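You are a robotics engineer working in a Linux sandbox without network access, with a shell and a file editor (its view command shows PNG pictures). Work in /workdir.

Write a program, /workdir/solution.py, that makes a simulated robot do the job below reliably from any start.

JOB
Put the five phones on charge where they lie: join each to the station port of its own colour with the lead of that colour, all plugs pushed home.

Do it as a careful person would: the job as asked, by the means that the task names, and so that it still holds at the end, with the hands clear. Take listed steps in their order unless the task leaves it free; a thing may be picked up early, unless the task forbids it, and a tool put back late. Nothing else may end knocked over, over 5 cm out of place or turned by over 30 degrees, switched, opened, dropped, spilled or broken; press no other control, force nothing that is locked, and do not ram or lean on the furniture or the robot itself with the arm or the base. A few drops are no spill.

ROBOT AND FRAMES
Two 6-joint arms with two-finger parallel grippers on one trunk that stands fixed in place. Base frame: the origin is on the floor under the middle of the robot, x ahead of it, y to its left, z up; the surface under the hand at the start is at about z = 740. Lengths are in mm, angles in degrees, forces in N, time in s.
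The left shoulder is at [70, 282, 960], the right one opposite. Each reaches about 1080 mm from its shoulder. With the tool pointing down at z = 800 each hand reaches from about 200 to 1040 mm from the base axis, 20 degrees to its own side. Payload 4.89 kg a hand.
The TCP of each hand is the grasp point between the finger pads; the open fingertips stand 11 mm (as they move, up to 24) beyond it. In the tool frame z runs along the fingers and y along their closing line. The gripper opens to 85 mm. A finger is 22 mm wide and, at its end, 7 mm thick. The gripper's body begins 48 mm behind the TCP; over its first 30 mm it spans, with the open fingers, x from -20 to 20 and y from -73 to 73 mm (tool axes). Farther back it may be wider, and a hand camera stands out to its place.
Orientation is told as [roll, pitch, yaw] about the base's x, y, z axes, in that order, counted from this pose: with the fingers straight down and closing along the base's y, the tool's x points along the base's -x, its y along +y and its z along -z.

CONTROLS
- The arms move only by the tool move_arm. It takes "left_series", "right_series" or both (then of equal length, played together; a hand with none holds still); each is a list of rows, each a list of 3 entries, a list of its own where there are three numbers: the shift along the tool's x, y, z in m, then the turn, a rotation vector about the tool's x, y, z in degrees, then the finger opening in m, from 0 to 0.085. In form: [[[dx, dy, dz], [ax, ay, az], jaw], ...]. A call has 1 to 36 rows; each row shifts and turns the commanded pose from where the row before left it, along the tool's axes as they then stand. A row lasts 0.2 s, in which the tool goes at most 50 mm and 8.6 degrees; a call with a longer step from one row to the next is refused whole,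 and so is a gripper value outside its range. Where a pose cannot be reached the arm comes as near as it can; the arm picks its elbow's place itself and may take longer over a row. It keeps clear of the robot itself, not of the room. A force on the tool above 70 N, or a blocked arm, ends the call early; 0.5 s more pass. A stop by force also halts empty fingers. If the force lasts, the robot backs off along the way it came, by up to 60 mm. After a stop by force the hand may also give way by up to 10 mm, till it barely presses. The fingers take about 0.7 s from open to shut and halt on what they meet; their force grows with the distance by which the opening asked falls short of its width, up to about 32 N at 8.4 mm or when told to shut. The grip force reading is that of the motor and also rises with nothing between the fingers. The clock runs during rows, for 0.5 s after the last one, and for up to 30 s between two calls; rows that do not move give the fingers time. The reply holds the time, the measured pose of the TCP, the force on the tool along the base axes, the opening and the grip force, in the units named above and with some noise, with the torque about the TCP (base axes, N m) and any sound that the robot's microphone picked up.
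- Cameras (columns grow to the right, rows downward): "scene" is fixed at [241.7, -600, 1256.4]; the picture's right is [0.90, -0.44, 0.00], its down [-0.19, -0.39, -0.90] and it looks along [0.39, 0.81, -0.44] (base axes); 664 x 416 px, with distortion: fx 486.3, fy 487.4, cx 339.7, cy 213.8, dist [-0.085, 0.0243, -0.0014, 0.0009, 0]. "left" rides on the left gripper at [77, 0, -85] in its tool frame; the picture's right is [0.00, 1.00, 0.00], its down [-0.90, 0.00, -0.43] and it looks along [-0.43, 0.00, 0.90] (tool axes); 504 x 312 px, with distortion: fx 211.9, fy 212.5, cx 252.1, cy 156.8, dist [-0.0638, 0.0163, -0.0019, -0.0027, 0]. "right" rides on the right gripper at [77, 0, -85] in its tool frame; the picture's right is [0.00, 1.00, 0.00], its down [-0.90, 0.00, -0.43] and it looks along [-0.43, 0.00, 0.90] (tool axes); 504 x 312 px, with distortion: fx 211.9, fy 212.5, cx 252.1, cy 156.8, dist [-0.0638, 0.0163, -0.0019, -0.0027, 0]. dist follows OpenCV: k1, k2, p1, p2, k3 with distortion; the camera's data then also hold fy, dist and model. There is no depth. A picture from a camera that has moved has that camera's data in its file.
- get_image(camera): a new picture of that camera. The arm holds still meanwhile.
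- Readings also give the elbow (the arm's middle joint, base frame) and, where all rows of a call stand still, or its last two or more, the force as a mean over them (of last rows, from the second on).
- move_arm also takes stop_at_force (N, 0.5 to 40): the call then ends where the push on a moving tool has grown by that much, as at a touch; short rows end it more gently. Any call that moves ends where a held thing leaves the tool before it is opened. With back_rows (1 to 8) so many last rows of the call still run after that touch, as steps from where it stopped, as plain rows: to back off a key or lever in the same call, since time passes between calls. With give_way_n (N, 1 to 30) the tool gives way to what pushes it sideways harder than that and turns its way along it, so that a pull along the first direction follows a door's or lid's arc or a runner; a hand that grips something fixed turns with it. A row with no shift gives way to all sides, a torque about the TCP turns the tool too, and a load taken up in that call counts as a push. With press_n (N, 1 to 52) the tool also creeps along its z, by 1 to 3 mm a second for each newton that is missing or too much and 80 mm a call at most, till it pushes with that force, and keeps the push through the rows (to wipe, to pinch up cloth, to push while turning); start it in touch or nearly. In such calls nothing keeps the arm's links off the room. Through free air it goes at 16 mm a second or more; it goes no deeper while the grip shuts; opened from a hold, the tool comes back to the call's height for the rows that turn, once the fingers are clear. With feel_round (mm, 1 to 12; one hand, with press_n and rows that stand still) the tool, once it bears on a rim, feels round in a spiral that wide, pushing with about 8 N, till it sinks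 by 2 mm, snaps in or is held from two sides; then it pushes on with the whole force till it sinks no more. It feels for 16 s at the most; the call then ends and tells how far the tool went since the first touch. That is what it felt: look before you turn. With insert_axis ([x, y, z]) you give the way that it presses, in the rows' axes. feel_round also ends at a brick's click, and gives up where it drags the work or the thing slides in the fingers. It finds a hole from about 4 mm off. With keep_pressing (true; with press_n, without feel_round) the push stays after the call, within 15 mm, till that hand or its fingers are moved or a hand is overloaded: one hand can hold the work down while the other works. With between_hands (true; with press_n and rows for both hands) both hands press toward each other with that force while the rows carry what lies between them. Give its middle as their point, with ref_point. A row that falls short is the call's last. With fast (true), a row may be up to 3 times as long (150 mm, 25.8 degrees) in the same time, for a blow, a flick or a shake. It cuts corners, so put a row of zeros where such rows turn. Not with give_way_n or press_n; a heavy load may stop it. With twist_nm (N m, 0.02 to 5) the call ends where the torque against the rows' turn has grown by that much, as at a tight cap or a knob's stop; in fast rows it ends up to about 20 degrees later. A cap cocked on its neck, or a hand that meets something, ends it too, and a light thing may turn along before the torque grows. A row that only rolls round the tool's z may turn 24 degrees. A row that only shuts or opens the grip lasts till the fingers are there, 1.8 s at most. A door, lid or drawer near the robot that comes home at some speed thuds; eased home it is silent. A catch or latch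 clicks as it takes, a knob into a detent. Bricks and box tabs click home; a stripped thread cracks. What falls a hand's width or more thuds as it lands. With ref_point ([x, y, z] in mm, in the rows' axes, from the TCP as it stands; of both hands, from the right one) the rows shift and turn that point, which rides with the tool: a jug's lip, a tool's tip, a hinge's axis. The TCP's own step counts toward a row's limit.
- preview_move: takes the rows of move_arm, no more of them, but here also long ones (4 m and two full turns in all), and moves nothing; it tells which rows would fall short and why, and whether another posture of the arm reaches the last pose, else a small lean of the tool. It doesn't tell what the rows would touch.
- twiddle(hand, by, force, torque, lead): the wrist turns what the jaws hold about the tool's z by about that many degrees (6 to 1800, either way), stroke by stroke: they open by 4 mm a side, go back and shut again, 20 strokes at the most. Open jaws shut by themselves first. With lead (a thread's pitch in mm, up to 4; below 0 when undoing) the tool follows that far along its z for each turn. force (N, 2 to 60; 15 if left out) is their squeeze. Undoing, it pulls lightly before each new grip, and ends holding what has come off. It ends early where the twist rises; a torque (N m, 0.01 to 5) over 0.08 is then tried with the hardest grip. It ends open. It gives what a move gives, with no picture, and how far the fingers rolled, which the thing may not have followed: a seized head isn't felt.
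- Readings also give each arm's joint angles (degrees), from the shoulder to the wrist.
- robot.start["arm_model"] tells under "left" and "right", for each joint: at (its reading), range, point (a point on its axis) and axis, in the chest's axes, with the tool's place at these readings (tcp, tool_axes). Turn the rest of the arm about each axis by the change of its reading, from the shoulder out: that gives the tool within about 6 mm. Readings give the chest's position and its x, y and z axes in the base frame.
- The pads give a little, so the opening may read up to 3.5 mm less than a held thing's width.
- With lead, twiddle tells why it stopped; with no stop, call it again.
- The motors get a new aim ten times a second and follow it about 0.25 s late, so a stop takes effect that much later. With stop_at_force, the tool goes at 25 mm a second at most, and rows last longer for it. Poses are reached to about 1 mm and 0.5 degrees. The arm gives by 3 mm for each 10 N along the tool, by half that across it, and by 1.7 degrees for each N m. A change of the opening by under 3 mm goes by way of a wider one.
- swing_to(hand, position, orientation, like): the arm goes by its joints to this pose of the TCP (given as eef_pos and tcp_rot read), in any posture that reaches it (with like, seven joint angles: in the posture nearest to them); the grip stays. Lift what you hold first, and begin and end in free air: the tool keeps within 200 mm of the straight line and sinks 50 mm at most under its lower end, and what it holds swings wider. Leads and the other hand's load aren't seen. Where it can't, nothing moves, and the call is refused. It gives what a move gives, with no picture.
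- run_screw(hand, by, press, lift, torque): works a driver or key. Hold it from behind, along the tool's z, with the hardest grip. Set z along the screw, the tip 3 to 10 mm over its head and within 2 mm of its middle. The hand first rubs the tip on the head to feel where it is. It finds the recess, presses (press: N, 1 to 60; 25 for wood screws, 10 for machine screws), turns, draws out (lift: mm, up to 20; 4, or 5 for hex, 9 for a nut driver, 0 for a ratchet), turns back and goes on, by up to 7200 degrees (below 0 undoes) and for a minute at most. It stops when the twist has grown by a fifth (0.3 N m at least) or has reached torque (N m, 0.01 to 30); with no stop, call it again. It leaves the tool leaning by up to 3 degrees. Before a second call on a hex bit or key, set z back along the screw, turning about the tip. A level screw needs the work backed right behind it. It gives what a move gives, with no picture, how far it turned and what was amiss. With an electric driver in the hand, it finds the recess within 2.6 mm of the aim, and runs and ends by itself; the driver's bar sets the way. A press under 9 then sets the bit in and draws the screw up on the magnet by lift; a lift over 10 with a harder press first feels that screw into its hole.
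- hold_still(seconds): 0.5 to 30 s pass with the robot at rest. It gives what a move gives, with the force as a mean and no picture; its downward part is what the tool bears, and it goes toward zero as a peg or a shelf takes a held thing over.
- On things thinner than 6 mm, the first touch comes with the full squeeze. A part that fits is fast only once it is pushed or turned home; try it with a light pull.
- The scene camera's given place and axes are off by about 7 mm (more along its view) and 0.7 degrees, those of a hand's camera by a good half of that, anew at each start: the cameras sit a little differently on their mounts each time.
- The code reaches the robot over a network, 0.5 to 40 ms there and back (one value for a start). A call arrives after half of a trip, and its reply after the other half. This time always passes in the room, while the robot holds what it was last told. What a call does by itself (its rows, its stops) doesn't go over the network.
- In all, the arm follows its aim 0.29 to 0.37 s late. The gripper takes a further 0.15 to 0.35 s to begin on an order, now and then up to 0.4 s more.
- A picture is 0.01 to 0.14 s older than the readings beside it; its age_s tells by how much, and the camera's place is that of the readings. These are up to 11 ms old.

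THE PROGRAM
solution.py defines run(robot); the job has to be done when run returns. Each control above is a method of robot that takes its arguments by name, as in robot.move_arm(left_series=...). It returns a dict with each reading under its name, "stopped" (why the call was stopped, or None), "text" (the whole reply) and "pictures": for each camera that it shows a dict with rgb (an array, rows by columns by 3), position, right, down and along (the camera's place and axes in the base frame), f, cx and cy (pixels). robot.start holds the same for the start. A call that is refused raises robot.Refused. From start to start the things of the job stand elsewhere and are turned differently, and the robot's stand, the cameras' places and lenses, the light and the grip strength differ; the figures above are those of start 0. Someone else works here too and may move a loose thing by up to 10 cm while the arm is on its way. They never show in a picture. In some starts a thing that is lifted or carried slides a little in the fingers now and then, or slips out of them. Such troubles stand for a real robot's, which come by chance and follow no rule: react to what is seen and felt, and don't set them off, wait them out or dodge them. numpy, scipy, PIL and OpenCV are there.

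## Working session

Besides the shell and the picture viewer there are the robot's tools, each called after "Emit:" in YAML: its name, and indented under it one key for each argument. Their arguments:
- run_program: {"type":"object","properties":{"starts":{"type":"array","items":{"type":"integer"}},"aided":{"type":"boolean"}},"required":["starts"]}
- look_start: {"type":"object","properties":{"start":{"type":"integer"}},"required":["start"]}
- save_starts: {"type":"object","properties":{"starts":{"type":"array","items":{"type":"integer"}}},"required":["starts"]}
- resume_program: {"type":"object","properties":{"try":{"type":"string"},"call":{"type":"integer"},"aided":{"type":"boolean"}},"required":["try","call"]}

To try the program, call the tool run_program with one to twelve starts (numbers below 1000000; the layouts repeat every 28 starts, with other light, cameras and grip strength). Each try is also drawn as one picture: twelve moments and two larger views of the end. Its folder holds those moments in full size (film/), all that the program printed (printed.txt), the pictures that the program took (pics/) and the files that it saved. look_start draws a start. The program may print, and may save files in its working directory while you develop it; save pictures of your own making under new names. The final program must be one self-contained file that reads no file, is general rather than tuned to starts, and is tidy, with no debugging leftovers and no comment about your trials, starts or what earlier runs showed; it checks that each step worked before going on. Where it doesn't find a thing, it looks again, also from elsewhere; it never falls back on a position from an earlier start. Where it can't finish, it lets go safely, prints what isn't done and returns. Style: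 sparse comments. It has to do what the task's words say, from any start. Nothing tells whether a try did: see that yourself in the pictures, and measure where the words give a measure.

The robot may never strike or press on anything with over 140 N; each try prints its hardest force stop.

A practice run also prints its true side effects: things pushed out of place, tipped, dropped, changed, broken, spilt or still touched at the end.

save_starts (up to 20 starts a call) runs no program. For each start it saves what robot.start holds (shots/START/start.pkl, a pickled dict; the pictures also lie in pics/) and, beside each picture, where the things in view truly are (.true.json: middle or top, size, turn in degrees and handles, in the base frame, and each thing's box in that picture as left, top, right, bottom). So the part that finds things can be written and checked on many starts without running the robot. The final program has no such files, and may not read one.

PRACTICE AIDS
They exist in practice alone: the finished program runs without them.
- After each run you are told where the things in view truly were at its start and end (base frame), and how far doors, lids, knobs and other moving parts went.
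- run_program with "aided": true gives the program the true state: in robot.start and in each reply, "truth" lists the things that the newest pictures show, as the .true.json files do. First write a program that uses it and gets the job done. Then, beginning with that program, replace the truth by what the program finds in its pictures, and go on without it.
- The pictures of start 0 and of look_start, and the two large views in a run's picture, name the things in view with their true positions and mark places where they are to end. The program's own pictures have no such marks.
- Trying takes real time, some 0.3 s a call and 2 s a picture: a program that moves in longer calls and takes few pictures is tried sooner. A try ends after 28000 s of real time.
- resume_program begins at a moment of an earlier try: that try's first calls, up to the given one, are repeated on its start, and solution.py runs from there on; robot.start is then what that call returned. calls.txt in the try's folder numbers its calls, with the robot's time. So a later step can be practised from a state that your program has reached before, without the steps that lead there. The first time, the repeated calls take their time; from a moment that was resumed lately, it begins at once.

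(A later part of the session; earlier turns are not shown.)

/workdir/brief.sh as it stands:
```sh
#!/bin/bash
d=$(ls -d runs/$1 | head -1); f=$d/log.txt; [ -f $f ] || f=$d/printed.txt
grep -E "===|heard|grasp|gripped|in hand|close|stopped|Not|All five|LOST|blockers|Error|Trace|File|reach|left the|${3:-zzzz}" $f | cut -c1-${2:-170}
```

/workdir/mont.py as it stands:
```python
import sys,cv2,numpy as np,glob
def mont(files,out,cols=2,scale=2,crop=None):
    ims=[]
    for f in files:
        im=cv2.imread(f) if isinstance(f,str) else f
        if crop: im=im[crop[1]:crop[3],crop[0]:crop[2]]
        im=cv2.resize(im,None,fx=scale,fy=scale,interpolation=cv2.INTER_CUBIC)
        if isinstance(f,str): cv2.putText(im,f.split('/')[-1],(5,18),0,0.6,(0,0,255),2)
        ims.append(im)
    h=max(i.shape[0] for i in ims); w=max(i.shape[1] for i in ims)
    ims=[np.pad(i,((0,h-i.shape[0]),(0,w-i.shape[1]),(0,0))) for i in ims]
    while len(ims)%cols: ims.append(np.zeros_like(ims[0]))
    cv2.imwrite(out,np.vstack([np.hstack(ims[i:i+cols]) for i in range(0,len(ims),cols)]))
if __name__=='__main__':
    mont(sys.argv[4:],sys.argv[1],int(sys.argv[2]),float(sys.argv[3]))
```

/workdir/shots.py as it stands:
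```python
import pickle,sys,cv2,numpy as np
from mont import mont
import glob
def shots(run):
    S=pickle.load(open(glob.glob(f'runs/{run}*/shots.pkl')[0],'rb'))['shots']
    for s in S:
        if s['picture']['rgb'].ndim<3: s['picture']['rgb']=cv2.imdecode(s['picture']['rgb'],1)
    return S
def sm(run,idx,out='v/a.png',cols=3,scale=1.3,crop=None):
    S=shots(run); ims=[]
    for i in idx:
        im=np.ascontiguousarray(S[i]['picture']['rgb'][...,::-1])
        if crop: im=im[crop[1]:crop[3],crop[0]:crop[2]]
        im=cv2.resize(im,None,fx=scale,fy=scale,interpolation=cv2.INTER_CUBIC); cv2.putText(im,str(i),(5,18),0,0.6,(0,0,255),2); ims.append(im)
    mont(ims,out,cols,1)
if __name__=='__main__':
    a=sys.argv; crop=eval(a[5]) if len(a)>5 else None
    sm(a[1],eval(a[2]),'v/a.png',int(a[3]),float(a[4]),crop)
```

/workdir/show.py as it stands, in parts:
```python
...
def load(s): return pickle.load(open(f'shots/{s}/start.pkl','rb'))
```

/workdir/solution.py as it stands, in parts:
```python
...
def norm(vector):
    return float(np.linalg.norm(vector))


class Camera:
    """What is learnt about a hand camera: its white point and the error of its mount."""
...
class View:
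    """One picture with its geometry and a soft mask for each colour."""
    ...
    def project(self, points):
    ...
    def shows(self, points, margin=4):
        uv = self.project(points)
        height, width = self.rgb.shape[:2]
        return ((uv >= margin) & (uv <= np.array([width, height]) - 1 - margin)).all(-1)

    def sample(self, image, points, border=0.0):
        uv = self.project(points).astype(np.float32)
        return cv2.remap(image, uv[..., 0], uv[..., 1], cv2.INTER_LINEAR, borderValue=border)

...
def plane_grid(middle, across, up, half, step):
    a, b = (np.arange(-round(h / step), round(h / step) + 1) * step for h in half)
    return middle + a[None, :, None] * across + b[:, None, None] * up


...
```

```bash
cd /workdir; ./brief.sh 012_start11 200 "spot|shot" | sed -n 15,260p
```

```text
  shot 14 right 
  shot 15 right 
  shot 16 right 
  shot 17 left 
blockers {'yellow': {'red'}, 'red': {'green'}, 'green': {'yellow', 'orange'}, 'orange': set(), 'blue': set()} covered ['yellow', 'orange'] -> blue
=== start blue True 0 t 61
  shot 18 right 
    spot <blue wide [ 745.3 -191.6  744.2] h7.5 p0.0 r0.0 m0.008> [0.141, 0.008, 0.203, 0.072]
    spot <blue small [ 740.5 -137.7  744.2] h7.9 p0.0 r0.0 m0.017> [0.089, 0.09, 0.017, 0.184]
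grasp <blue wide [ 745.3 -191.6  744.2] h7.5 p0.0 r0.0 m0.008> (10, 8.0, 4.5, False, True) 0.0
  shot 19 right 
close <blue wide [ 745.3 -191.6  744.3] h7.3 p-1.5 r-0.6 m0.010> over -0.2
gripped 16.6 short 0.1
  shot 20 right 
in hand [ 0.29 -0.17  0.  ] 0.039109947746918186
  shot 21 right 
  r 8 rows {'press_n': 15} -> [ 847.1 -204.   794.2] [0.0, -9.3, -0.2] F[-8.16  0.03  1.25] w16.6 t96.0  heard: snap
  shot 22 left 
blockers {'yellow': {'red'}, 'red': {'green'}, 'green': {'yellow', 'orange'}, 'orange': set()} covered ['yellow', 'orange'] -> red
=== start red False 0 t 107
  shot 23 left 
    spot <red wide [793.9 312.2 744.2] h19.4 p0.0 r0.0 m0.011> [0.011, 0.152, 0.076, 0.245]
    spot <red small [778.2 363.9 744.2] h19.9 p0.0 r0.0 m0.015> [0.085, 0.091, 0.015, 0.194]
grasp <red wide [793.9 312.2 744.2] h19.4 p0.0 r0.0 m0.011> (10, 8.0, 4.5, False, True) 0.0
  shot 24 left 
close <red wide [793.9 312.1 744.4] h19.3 p0.0 r0.2 m0.009> over 0.2
gripped 16.4 short -0.4
  shot 25 left 
in hand [1.   0.06 0.  ] 0.0294135179148848
  shot 26 left 
blockers {'yellow': {'green'}, 'red': {'green'}, 'green': {'red', 'yellow', 'orange'}, 'orange': set()} covered ['yellow', 'orange'] -> green
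=== start green False 0 t 142
  shot 27 left 
    spot <green wide [783.7 166.  744.2] h-12.5 p0.0 r0.0 m0.012> [0.012, 0.146, 0.079, 0.229]
    spot <green small [797.8 218.3 744.2] h-11.9 p0.0 r0.0 m0.020> [0.084, 0.093, 0.02, 0.201]
grasp <green wide [783.7 166.  744.2] h-12.5 p0.0 r0.0 m0.012> (10, 8.0, 4.5, False, True) 0.0
  shot 28 left 
close <green wide [783.6 166.1 745.7] h-12.5 p-3.3 r0.5 m0.012> over 0.8
gripped 16.5 short -0.2
  shot 29 left 
in hand [0.86 0.39 0.  ] 0.07796312630884722
  shot 30 left 
  l 8 rows {'press_n': 15} -> [847.2  43.2 794.1] [0.2, -9.4, 0.2] F[-8.4   1.47  1.88] w16.5 t176.2  heard: snap
  shot 31 left 
blockers {'yellow': set(), 'red': set(), 'orange': set()} covered ['yellow', 'orange'] -> red
=== start red True 0 t 184
  shot 32 left 
    spot <red wide [486.3 323.5 744.2] h108.5 p0.0 r0.0 m0.008> [0.151, 0.008, 0.23, 0.077]
grasp <red wide [486.3 323.5 744.2] h108.5 p0.0 r0.0 m0.008> (10, 8.0, 4.5, False, True) 0.0
  shot 33 left 
close <red wide [485.9 323.2 746.1] h108.2 p-10.5 r0.8 m0.019> over -0.2
gripped 16.7 short -0.7
  shot 34 left 
in hand [0.42 0.27 0.  ] 0.01187785014309272
  shot 35 left 
  l 8 rows {'press_n': 15} -> [846.2 167.5 792. ] [-0.1, -9.3, 0.2] F[-8.97  0.23 -0.63] w16.7 t222.6  heard: snap
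  shot 36 left 
blockers {'yellow': set(), 'orange': set()} covered ['yellow', 'orange'] -> yellow
=== start yellow True 0 t 230
  shot 37 left 
    spot <yellow small [825.2  90.5 744.2] h14.7 p0.0 r0.0 m0.011> [0.067, 0.115, 0.011, 0.237]
  shot 38 left 
    spot <yellow small [839.   37.8 744.2] h13.7 p0.0 r0.0 m0.012> [0.165, 0.019, 0.219, 0.012]
    spot <yellow small [825.4  90.  744.2] h13.9 p0.0 r0.0 m0.028> [0.072, 0.117, 0.028, 0.209]
  shot 39 left 
  shot 40 right 
    spot <yellow wide [838.1  37.3 744.2] h14.8 p0.0 r0.0 m0.011> [0.011, 0.153, 0.031, 0.189]
    spot <yellow small [825.1  89.7 744.2] h16.1 p0.0 r0.0 m0.019> [0.062, 0.139, 0.019, 0.214]
  shot 41 left 
    spot <yellow wide [838.6  38.2 744.2] h14.3 p0.0 r0.0 m0.198> [0.263, 0.198, 0.207, 0.214]
    spot <yellow small [826.1  90.8 744.2] h14.5 p0.0 r0.0 m0.011> [0.056, 0.14, 0.011, 0.242]
  shot 42 left 
    spot <yellow small [833.7  33.  744.2] h0.4 p0.0 r0.0 m0.185> [0.265, 0.242, 0.21, 0.185]
    spot <yellow small [825.4  90.5 744.2] h15.7 p0.0 r0.0 m0.018> [0.044, 0.153, 0.018, 0.238]
  shot 43 left 
    spot <yellow wide [838.4  37.6 744.2] h13.5 p0.0 r0.0 m0.022> [0.022, 0.156, 0.028, 0.211]
    spot <yellow small [825.2  90.  744.2] h13.0 p0.0 r0.0 m0.025> [0.081, 0.107, 0.025, 0.205]
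  shot 44 left 
    spot <yellow wide [838.1  37.7 744.2] h14.0 p0.0 r0.0 m0.181> [0.181, 0.272, 0.239, 0.214]
    spot <yellow small [825.9  90.5 744.2] h14.5 p0.0 r0.0 m0.009> [0.061, 0.139, 0.009, 0.235]
  shot 45 right 
  shot 46 left 
  shot 47 left 
  shot 48 left 
blockers {'yellow': set(), 'orange': set()} covered ['yellow', 'orange'] -> orange
=== start orange True 0 t 279
  shot 49 right 
    spot <orange wide [778.2 -68.1 744.2] h-24.0 p0.0 r0.0 m0.011> [0.158, 0.011, 0.206, 0.078]
    spot <orange small [800.5 -20.2 744.2] h-25.2 p0.0 r0.0 m0.014> [0.079, 0.101, 0.014, 0.215]
grasp <orange wide [778.2 -68.1 744.2] h-24.0 p0.0 r0.0 m0.011> (10, 8.0, 4.5, False, True) 0.0
  shot 50 right 
close <orange wide [778.  -68.1 744.6] h-24.2 p-3.4 r-0.2 m0.009> over -0.3
gripped 16.4 short -0.4
  shot 51 right 
in hand [ 0.58 -0.15  0.  ] 0.05822136516651333
  shot 52 right 
  r 8 rows {'press_n': 15} -> [848.1 -80.2 793.3] [-0.1, -9.7, 0.1] F[-8.44 -0.29  1.17] w16.4 t316.1  heard: snap
  shot 53 left 
blockers {'yellow': set()} covered [] -> yellow
=== start yellow True 1 t 328
  shot 54 left 
    spot <yellow small [746.   12.6 744.2] h-5.8 p0.0 r0.0 m0.190> [0.25, 0.312, 0.241, 0.19]
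    spot <yellow small [771.5  20.8 744.2] h4.9 p0.0 r0.0 m0.209> [0.413, 0.323, 0.209, 0.265]
    spot <yellow small [706.1  23.  744.2] h169.0 p0.0 r0.0 m0.283> [0.353, 0.332, 0.347, 0.283]
  shot 55 left 
  shot 56 left 
  shot 57 right 
    spot <yellow small [744.8  17.  744.2] h-167.1 p0.0 r0.0 m0.125> [0.197, 0.127, 0.125, 0.143]
  shot 58 left 
    spot <yellow small [746.3  11.2 744.2] h-11.0 p0.0 r0.0 m0.148> [0.264, 0.175, 0.224, 0.148]
    spot <yellow small [770.8  19.6 744.2] h7.5 p0.0 r0.0 m0.220> [0.337, 0.313, 0.22, 0.255]
    spot <yellow small [682.5  24.2 744.2] h167.1 p0.0 r0.0 m0.205> [0.244, 0.258, 0.205, 0.244]
  shot 59 left 
    spot <yellow small [744.9   3.  744.2] h3.9 p0.0 r0.0 m0.101> [0.226, 0.18, 0.101, 0.165]
    spot <yellow small [769.1  15.3 744.2] h13.7 p0.0 r0.0 m0.212> [0.263, 0.28, 0.241, 0.212]
  shot 60 right 
    spot <yellow small [732.8  26.2 744.2] h13.9 p0.0 r0.0 m0.251> [0.255, 0.276, 0.251, 0.329]
    spot <yellow wide [677.2 112.8 744.2] h0.1 p0.0 r0.0 m0.291> [0.307, 0.291, 0.353, 0.335]
  shot 61 left 
    spot <yellow small [749.2  10.  744.2] h-23.3 p0.0 r0.0 m0.134> [0.196, 0.308, 0.134, 0.274]
  shot 62 left 
    spot <yellow wide [750.9   2.8 744.2] h6.9 p0.0 r0.0 m0.203> [0.297, 0.203, 0.333, 0.228]
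  shot 63 left 
blockers {'yellow': set()} covered [] -> yellow
=== start yellow True 2 t 372
  shot 64 left 
    spot <yellow small [746.   12.6 744.2] h-6.6 p0.0 r0.0 m0.182> [0.238, 0.243, 0.211, 0.182]
    spot <yellow small [771.5  20.7 744.2] h5.2 p0.0 r0.0 m0.196> [0.35, 0.263, 0.196, 0.313]
    spot <yellow small [706.1  22.6 744.2] h168.7 p0.0 r0.0 m0.294> [0.336, 0.348, 0.342, 0.294]
  shot 65 left 
  shot 66 left 
  shot 67 right 
    spot <yellow small [745.7  16.9 744.2] h-166.1 p0.0 r0.0 m0.137> [0.216, 0.141, 0.137, 0.146]
  shot 68 left 
    spot <yellow small [746.2  12.5 744.2] h-6.6 p0.0 r0.0 m0.192> [0.255, 0.272, 0.246, 0.192]
    spot <yellow small [771.5  20.6 744.2] h4.7 p0.0 r0.0 m0.190> [0.313, 0.26, 0.19, 0.322]
    spot <yellow small [705.7  22.3 744.2] h169.4 p0.0 r0.0 m0.278> [0.341, 0.328, 0.321, 0.278]
  shot 69 left 
    spot <yellow small [746.3  11.3 744.2] h-11.0 p0.0 r0.0 m0.130> [0.25, 0.171, 0.206, 0.13]
    spot <yellow small [770.4  19.6 744.2] h7.7 p0.0 r0.0 m0.236> [0.342, 0.264, 0.236, 0.26]
    spot <yellow small [680.2  24.4 744.2] h167.0 p0.0 r0.0 m0.207> [0.255, 0.267, 0.207, 0.261]
  shot 70 left 
    spot <yellow small [745.9  13.1 744.2] h-7.9 p0.0 r0.0 m0.184> [0.293, 0.361, 0.259, 0.184]
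    spot <yellow small [771.5  21.  744.2] h5.5 p0.0 r0.0 m0.215> [0.345, 0.263, 0.215, 0.29]
    spot <yellow small [706.1  22.8 744.2] h169.2 p0.0 r0.0 m0.272> [0.337, 0.329, 0.335, 0.272]
  shot 71 left 
    spot <yellow small [744.6   3.1 744.2] h2.2 p0.0 r0.0 m0.094> [0.231, 0.18, 0.094, 0.172]
    spot <yellow small [769.3  15.4 744.2] h14.2 p0.0 r0.0 m0.207> [0.272, 0.32, 0.207, 0.237]
  shot 72 left 
    spot <yellow small [745.9  13.3 744.2] h-7.4 p0.0 r0.0 m0.191> [0.263, 0.257, 0.235, 0.191]
    spot <yellow small [771.4  20.9 744.2] h4.9 p0.0 r0.0 m0.213> [0.418, 0.285, 0.213, 0.258]
    spot <yellow small [708.   22.9 744.2] h169.0 p0.0 r0.0 m0.294> [0.356, 0.351, 0.35, 0.294]
  shot 73 right 
    spot <yellow wide [735.1  30.8 744.2] h115.1 p0.0 r0.0 m0.206> [0.261, 0.206, 0.242, 0.252]
    spot <yellow wide [676.8 112.5 744.2] h0.8 p0.0 r0.0 m0.284> [0.305, 0.284, 0.355, 0.323]
  shot 74 left 
    spot <yellow small [750.8  10.2 744.2] h-20.6 p0.0 r0.0 m0.138> [0.3, 0.158, 0.313, 0.138]
    spot <yellow small [733.   17.5 744.2] h-30.4 p0.0 r0.0 m0.354> [0.374, 0.465, 0.354, 0.438]
  shot 75 left 
    spot <yellow small [746.   12.5 744.2] h-6.3 p0.0 r0.0 m0.173> [0.245, 0.257, 0.227, 0.173]
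    spot <yellow small [771.3  20.7 744.2] h5.5 p0.0 r0.0 m0.225> [0.411, 0.297, 0.225, 0.311]
    spot <yellow small [705.9  22.6 744.2] h169.4 p0.0 r0.0 m0.284> [0.341, 0.331, 0.328, 0.284]
  shot 76 left 
blockers {'yellow': set()} covered [] -> yellow
=== start yellow True 3 t 438
  shot 77 left 
    spot <yellow wide [752.3  13.4 744.2] h-149.1 p0.0 r0.0 m0.209> [0.209, 0.32, 0.242, 0.485]
    spot <yellow small [771.3  20.8 744.2] h5.3 p0.0 r0.0 m0.207> [0.399, 0.313, 0.207, 0.264]
    spot <yellow small [706.4  22.5 744.2] h169.5 p0.0 r0.0 m0.272> [0.338, 0.331, 0.336, 0.272]
  shot 78 left 
  shot 79 left 
  shot 80 right 
    spot <yellow small [744.4  17.  744.2] h-166.9 p0.0 r0.0 m0.129> [0.197, 0.13, 0.129, 0.131]
  shot 81 left 
    spot <yellow small [746.8  11.2 744.2] h-11.0 p0.0 r0.0 m0.139> [0.255, 0.167, 0.21, 0.139]
    spot <yellow small [770.6  19.6 744.2] h8.5 p0.0 r0.0 m0.229> [0.349, 0.342, 0.229, 0.257]
    spot <yellow small [682.9  23.8 744.2] h166.3 p0.0 r0.0 m0.205> [0.246, 0.242, 0.24, 0.205]
  shot 82 left 
    spot <yellow small [744.5   3.3 744.2] h7.5 p0.0 r0.0 m0.134> [0.222, 0.213, 0.134, 0.171]
  shot 83 right 
    spot <yellow wide [734.6  30.4 744.2] h113.6 p0.0 r0.0 m0.211> [0.254, 0.211, 0.242, 0.243]
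  shot 84 left 
    spot <yellow small [750.2   9.9 744.2] h-21.8 p0.0 r0.0 m0.150> [0.189, 0.29, 0.15, 0.255]
    spot <yellow small [732.1  17.4 744.2] h-31.0 p0.0 r0.0 m0.380> [0.392, 0.451, 0.38, 0.416]
  shot 85 left 
    spot <yellow small [745.7   3.7 744.2] h165.6 p0.0 r0.0 m0.178> [0.193, 0.216, 0.203, 0.178]
  shot 86 left 
blockers {'yellow': set()} covered [] -> yellow
=== start yellow True 4 t 484
  shot 87 left 
    spot <yellow small [745.9  12.9 744.2] h-7.2 p0.0 r0.0 m0.190> [0.27, 0.262, 0.239, 0.19]
    spot <yellow small [771.3  20.8 744.2] h5.6 p0.0 r0.0 m0.218> [0.291, 0.384, 0.27, 0.218]
    spot <yellow small [706.3  22.8 744.2] h168.9 p0.0 r0.0 m0.276> [0.342, 0.33, 0.34, 0.276]
  shot 88 left 
  shot 89 left 
  shot 90 right 
    spot <yellow small [743.5  18.3 744.2] h-29.4 p0.0 r0.0 m0.071> [0.194, 0.112, 0.137, 0.071]
  shot 91 left 
    spot <yellow small [746.7  11.4 744.2] h-9.9 p0.0 r0.0 m0.130> [0.279, 0.163, 0.265, 0.13]
    spot <yellow small [683.6  24.  744.2] h166.7 p0.0 r0.0 m0.208> [0.259, 0.258, 0.208, 0.245]
  shot 92 left 
    spot <yellow small [744.4   3.2 744.2] h4.0 p0.0 r0.0 m0.092> [0.211, 0.202, 0.092, 0.162]
    spot <yellow small [769.5  15.7 744.2] h14.9 p0.0 r0.0 m0.186> [0.246, 0.255, 0.213, 0.186]
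  shot 93 right 
    spot <yellow small [732.3  27.2 744.2] h14.8 p0.0 r0.0 m0.249> [0.269, 0.278, 0.249, 0.353]
    spot <yellow wide [680.6 111.7 744.2] h156.7 p0.0 r0.0 m0.222> [0.287, 0.222, 0.328, 0.343]
  shot 94 left 
    spot <yellow small [749.4  10.8 744.2] h-20.6 p0.0 r0.0 m0.139> [0.19, 0.266, 0.139, 0.285]
  shot 95 left 
    spot <yellow wide [750.9   3.  744.2] h6.8 p0.0 r0.0 m0.197> [0.274, 0.197, 0.32, 0.228]
  shot 96 left 
blockers {'yellow': set()} covered [] -> yellow
=== start yellow True 5 t 529
  shot 97 left 
    spot <yellow small [745.8  12.  744.2] h-1.0 p0.0 r0.0 m0.183> [0.267, 0.363, 0.251, 0.183]
    spot <yellow small [771.2  20.6 744.2] h4.0 p0.0 r0.0 m0.192> [0.32, 0.251, 0.192, 0.286]
    spot <yellow small [706.5  22.5 744.2] h168.9 p0.0 r0.0 m0.284> [0.336, 0.34, 0.34, 0.284]
  shot 98 left 
  shot 99 left 
  shot 100 right 
    spot <yellow wide [744.3  15.7 744.2] h-28.3 p0.0 r0.0 m0.126> [0.19, 0.126, 0.135, 0.134]
  shot 101 left 
    spot <yellow small [746.5  11.4 744.2] h-11.2 p0.0 r0.0 m0.153> [0.274, 0.182, 0.227, 0.153]
    spot <yellow small [770.5  19.6 744.2] h7.7 p0.0 r0.0 m0.211> [0.355, 0.263, 0.211, 0.267]
    spot <yellow small [682.7  24.2 744.2] h166.9 p0.0 r0.0 m0.212> [0.256, 0.258, 0.266, 0.212]
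  shot 102 left 
    spot <yellow small [745.3  11.5 744.2] h1.2 p0.0 r0.0 m0.186> [0.254, 0.263, 0.246, 0.186]
    spot <yellow small [771.2  20.7 744.2] h5.0 p0.0 r0.0 m0.204> [0.397, 0.268, 0.204, 0.288]
    spot <yellow small [706.1  22.6 744.2] h169.1 p0.0 r0.0 m0.287> [0.346, 0.332, 0.344, 0.287]
  shot 103 left 
    spot <yellow small [744.9   3.1 744.2] h4.1 p0.0 r0.0 m0.115> [0.209, 0.204, 0.115, 0.172]
    spot <yellow small [769.2  15.5 744.2] h14.2 p0.0 r0.0 m0.205> [0.254, 0.276, 0.205, 0.246]
  shot 104 left 
    spot <yellow small [745.2  14.  744.2] h-24.7 p0.0 r0.0 m0.058> [0.222, 0.179, 0.176, 0.058]
    spot <yellow small [707.4  22.8 744.2] h169.0 p0.0 r0.0 m0.295> [0.361, 0.342, 0.372, 0.295]
grasp <yellow small [745.2  14.  744.2] h-24.7 p0.0 r0.0 m0.058> (42, 22.0, 4.5, False, False) 8.25
  shot 105 left 
close <yellow small [746.2  12.1 751.6] h-15.0 p1.2 r-32.2 m0.227> over 5.3
  shot 106 left 
blockers {'yellow': set()} covered [] -> yellow
=== start yellow True 6 t 576
  shot 107 left 
    spot <yellow small [745.9  12.4 744.2] h-6.3 p0.0 r0.0 m0.171> [0.246, 0.272, 0.233, 0.171]
    spot <yellow small [770.9  20.7 744.2] h5.2 p0.0 r0.0 m0.217> [0.375, 0.291, 0.217, 0.266]
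    spot <yellow small [705.3  22.7 744.2] h169.4 p0.0 r0.0 m0.274> [0.352, 0.332, 0.335, 0.274]
  shot 108 left 
```

```bash
cd /workdir; python3 shots.py 012_start11 "[17,36,38,40,41,43,48,53,54]" 3 1.3
```

```text
(no output)
```

View /workdir/v/a.png

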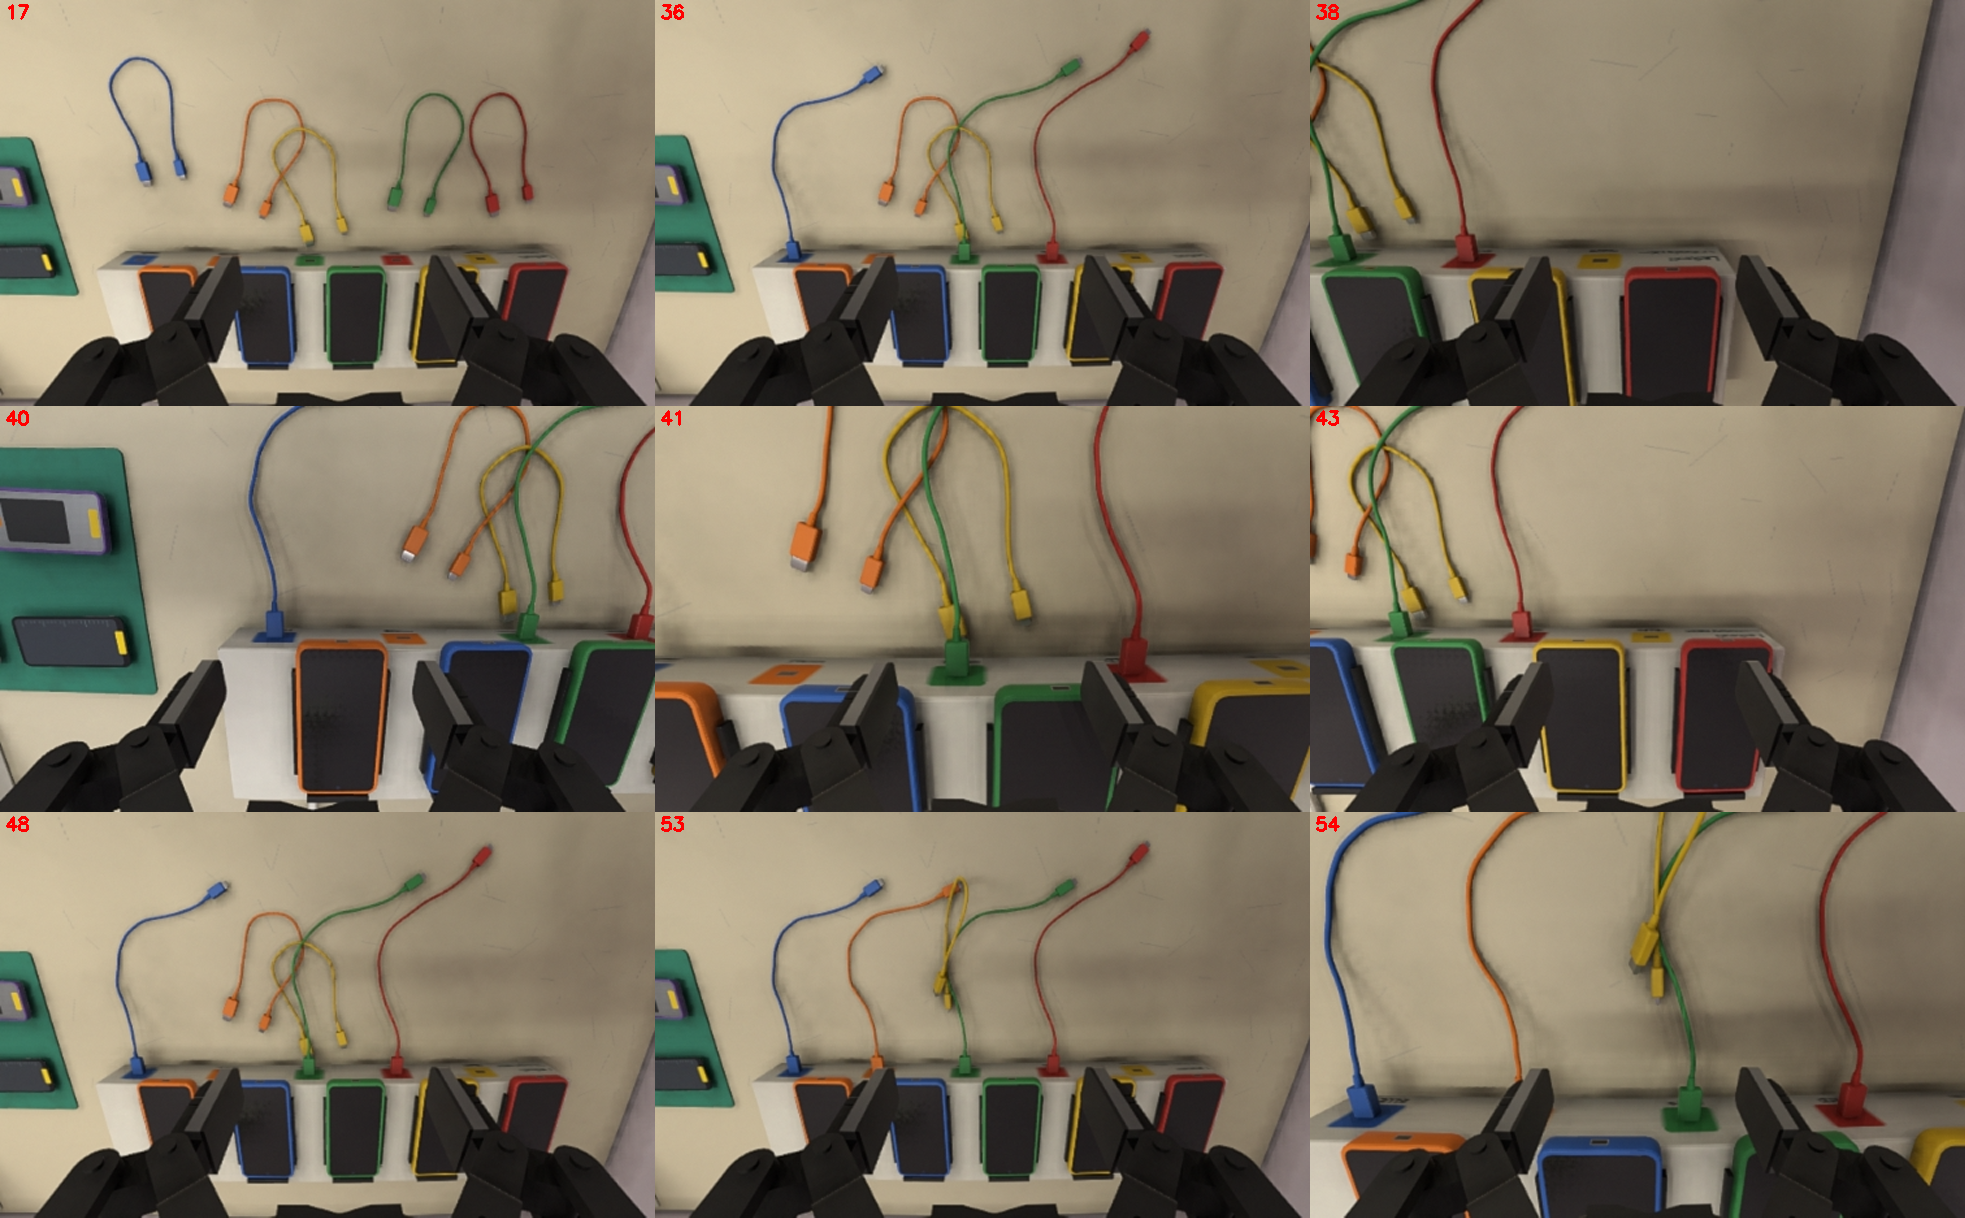

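```bash
cd /workdir; cat show.py; ls shots | head -40; ls shots/5; for s in runs/012_start*; do echo $s $(grep -m1 blockers $s/printed.txt | cut -c1-220); done
```

```text
import pickle,sys,cv2,numpy as np
def load(s): return pickle.load(open(f'shots/{s}/start.pkl','rb'))
0
1
10
11
12
13
14
15
16
17
18
19
2
20
21
22
23
24
25
26
27
3
4
5
6
7
8
9
pics
start.pkl
runs/012_start0 blockers {'yellow': {'red'}, 'red': {'green'}, 'green': {'orange', 'yellow'}, 'orange': {'blue'}, 'blue': set()} covered ['yellow'] -> blue
runs/012_start10 blockers {'yellow': {'green', 'red'}, 'red': {'green', 'yellow'}, 'green': {'orange'}, 'orange': set(), 'blue': set()} covered ['red'] -> orange
runs/012_start11 blockers {'yellow': {'red'}, 'red': {'green'}, 'green': {'yellow', 'orange'}, 'orange': set(), 'blue': set()} covered ['yellow', 'orange'] -> blue
runs/012_start12 blockers {'yellow': {'red'}, 'red': {'green', 'yellow'}, 'green': {'orange', 'yellow'}, 'orange': {'blue'}, 'blue': set()} covered ['yellow', 'green'] -> blue
runs/012_start13 blockers {'yellow': {'green', 'red'}, 'red': {'green', 'yellow'}, 'green': {'yellow'}, 'orange': set(), 'blue': set()} covered [] -> orange
runs/012_start2 blockers {'green': set(), 'orange': {'blue'}, 'blue': {'orange'}} covered [] -> green
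runs/012_start4 blockers {'yellow': {'red'}, 'red': {'green'}, 'green': {'yellow', 'orange'}, 'orange': set(), 'blue': {'orange'}} covered [] -> orange
runs/012_start5 blockers {'yellow': {'red'}, 'red': {'green'}, 'green': {'yellow', 'orange'}, 'orange': {'yellow'}, 'blue': set()} covered ['yellow'] -> blue
runs/012_start6 blockers {'yellow': {'green', 'red'}, 'red': {'green', 'yellow'}, 'green': {'yellow'}, 'orange': set(), 'blue': set()} covered [] -> orange
runs/012_start7 blockers {'yellow': {'red'}, 'red': {'green', 'yellow'}, 'green': {'orange', 'yellow'}, 'orange': {'blue'}, 'blue': set()} covered ['yellow', 'blue'] -> red
runs/012_start8 blockers {'yellow': {'red', 'green'}, 'red': {'green', 'yellow'}, 'green': {'yellow'}, 'orange': {'blue'}, 'blue': {'orange'}} covered ['red', 'blue'] -> yellow
runs/012_start9 blockers {'yellow': {'red'}, 'red': {'yellow', 'orange', 'green'}, 'green': {'blue', 'orange'}, 'orange': {'blue'}, 'blue': set()} covered ['yellow', 'orange'] -> blue
```

```bash
cd /workdir; cat > t5.py <<'E'
from solution import *
from show import load
import json,glob,sys
from mont import mont
ims=[]
for s in eval(sys.argv[1]):
    st=load(s)
    T=json.load(open(glob.glob(f'shots/{s}/pics/*scene*.true.json')[0]))
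    T=T if isinstance(T,list) else T.get('things',T)
    if s==eval(sys.argv[1])[0]: print(str(T)[:1500])
    break
E
python3 t5.py "range(3)"; ls shots/5/pics
```

```text
[{'name': 'red charging lead', 'centre': [566.0, 271.0, 742.0], 'corners': [[638.0, 285.0, 744.0], [612.0, 332.0, 744.0], [512.0, 267.0, 742.0], [533.0, 227.0, 742.0]], 'top_z': 744.0, 'box': [276, 223, 328, 254]}, {'name': 'small red plug', 'centre': [627.0, 342.0, 744.0], 'size': [13.0, 9.0, 38.0], 'yaw': -57.0, 'tilt': 90, 'foot_top_z': [740.0, 749.0], 'box': [309, 217, 318, 225]}, {'name': 'wide red plug', 'centre': [656.0, 296.0, 744.0], 'size': [16.0, 9.0, 44.0], 'yaw': -57.0, 'tilt': 90, 'foot_top_z': [740.0, 749.0], 'box': [326, 222, 339, 231]}, {'name': 'green charging lead', 'centre': [565.0, 170.0, 742.0], 'corners': [[638.0, 195.0, 744.0], [527.0, 201.0, 742.0], [516.0, 143.0, 742.0], [633.0, 141.0, 744.0]], 'top_z': 744.0, 'box': [290, 248, 354, 276]}, {'name': 'small green plug', 'centre': [656.0, 194.0, 744.0], 'size': [13.0, 9.0, 38.0], 'yaw': -92.0, 'tilt': 90, 'foot_top_z': [740.0, 749.0], 'box': [344, 243, 360, 250]}, {'name': 'wide green plug', 'centre': [654.0, 140.0, 744.0], 'size': [16.0, 9.0, 44.0], 'yaw': -92.0, 'tilt': 90, 'foot_top_z': [740.0, 749.0], 'box': [354, 255, 374, 263]}, {'name': 'yellow charging lead', 'centre': [609.0, 25.0, 742.0], 'corners': [[681.0, 41.0, 744.0], [654.0, 88.0, 744.0], [559.0, 20.0, 742.0], [594.0, -26.0, 742.0]], 'top_z': 744.0, 'box': [346, 271, 401, 314]}, {'name': 'small yellow plug', 'centre': [668.0, 98.0, 744.0], 'size': [13.0, 9.0, 38.0], 'yaw': -56.0, 'tilt': 90, 'foot_top_z': [740.0, 749.0], 'box': [374, 262,
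000_left.json
000_left.png
000_left.true.json
000_right.json
000_right.png
000_right.true.json
000_scene.json
000_scene.png
000_scene.true.json
```

```bash
cd /workdir; cat > t5.py <<'E'
from solution import *
from show import load
import json,glob,sys
from mont import mont
ims=[]
for s in eval(sys.argv[1]):
    st=load(s)
    T=json.load(open(f'shots/{s}/pics/000_scene.true.json'))
    P=np.array([t['centre'] for t in T if 'plug' in t['name']])
    mid=np.array([P[:,0].mean()-40,P[:,1].mean(),742])
    grid=plane_grid(mid,np.array([0,-1.,0]),np.array([-1.,0,0]),(340,110),1.1)
    best=None
    out=np.zeros(grid.shape,np.float32); W=np.zeros(grid.shape[:2])
    for cam in ('scene','left','right'):
        v=View(st['pictures'][cam],Camera())
        im=v.sample(v.rgb,grid); w=v.shows(grid)/np.linalg.norm(grid-v.origin,axis=-1)*v.picture['f']*(0.75 if cam=='scene' else 1)
        if cam!='scene': w=w*(v.project(grid)[...,1]<190)
        m=w>W; out[m]=im[m]; W[m]=w[m]
    im=np.ascontiguousarray(out[...,::-1]).astype(np.uint8); cv2.putText(im,str(s),(5,18),0,0.6,(0,0,255),2); ims.append(im)
mont(ims,'v/a.png',3,1)
E
python3 t5.py "range(28)"
```

```text
Traceback (most recent call last):
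  File "/workdir/t5.py", line 9, in <module>
    P=np.array([t['centre'] for t in T if 'plug' in t['name']])
                                                    ~^^^^^^^^
TypeError: string indices must be integers, not 'str'
```

View /workdir/v/a.png

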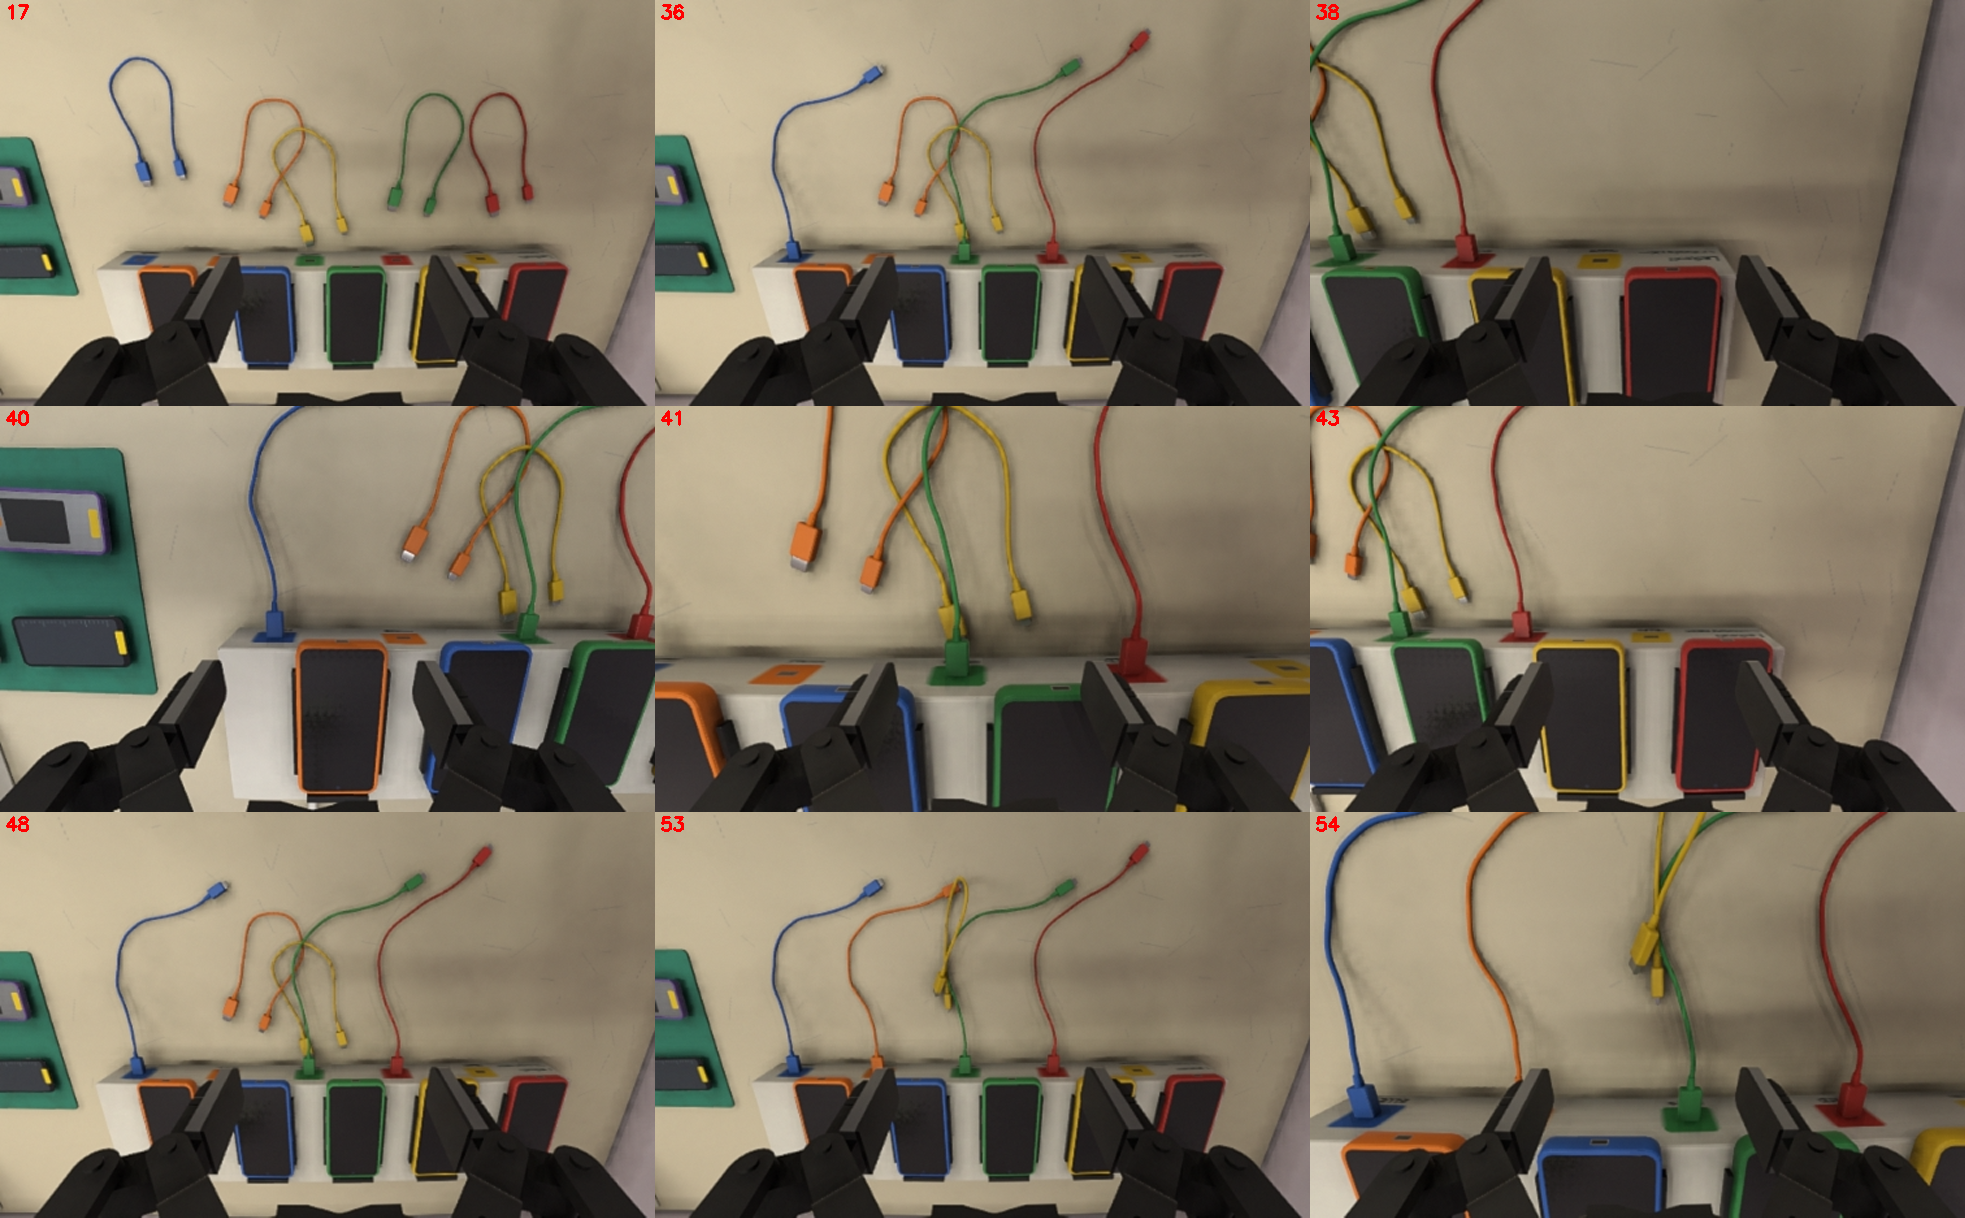

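```bash
cd /workdir; sed -i "s/^    P=np.array/    T=T if isinstance(T,list) else T['things']\n    P=np.array/" t5.py; python3 t5.py "range(28)"
```

```text
(no output)
```

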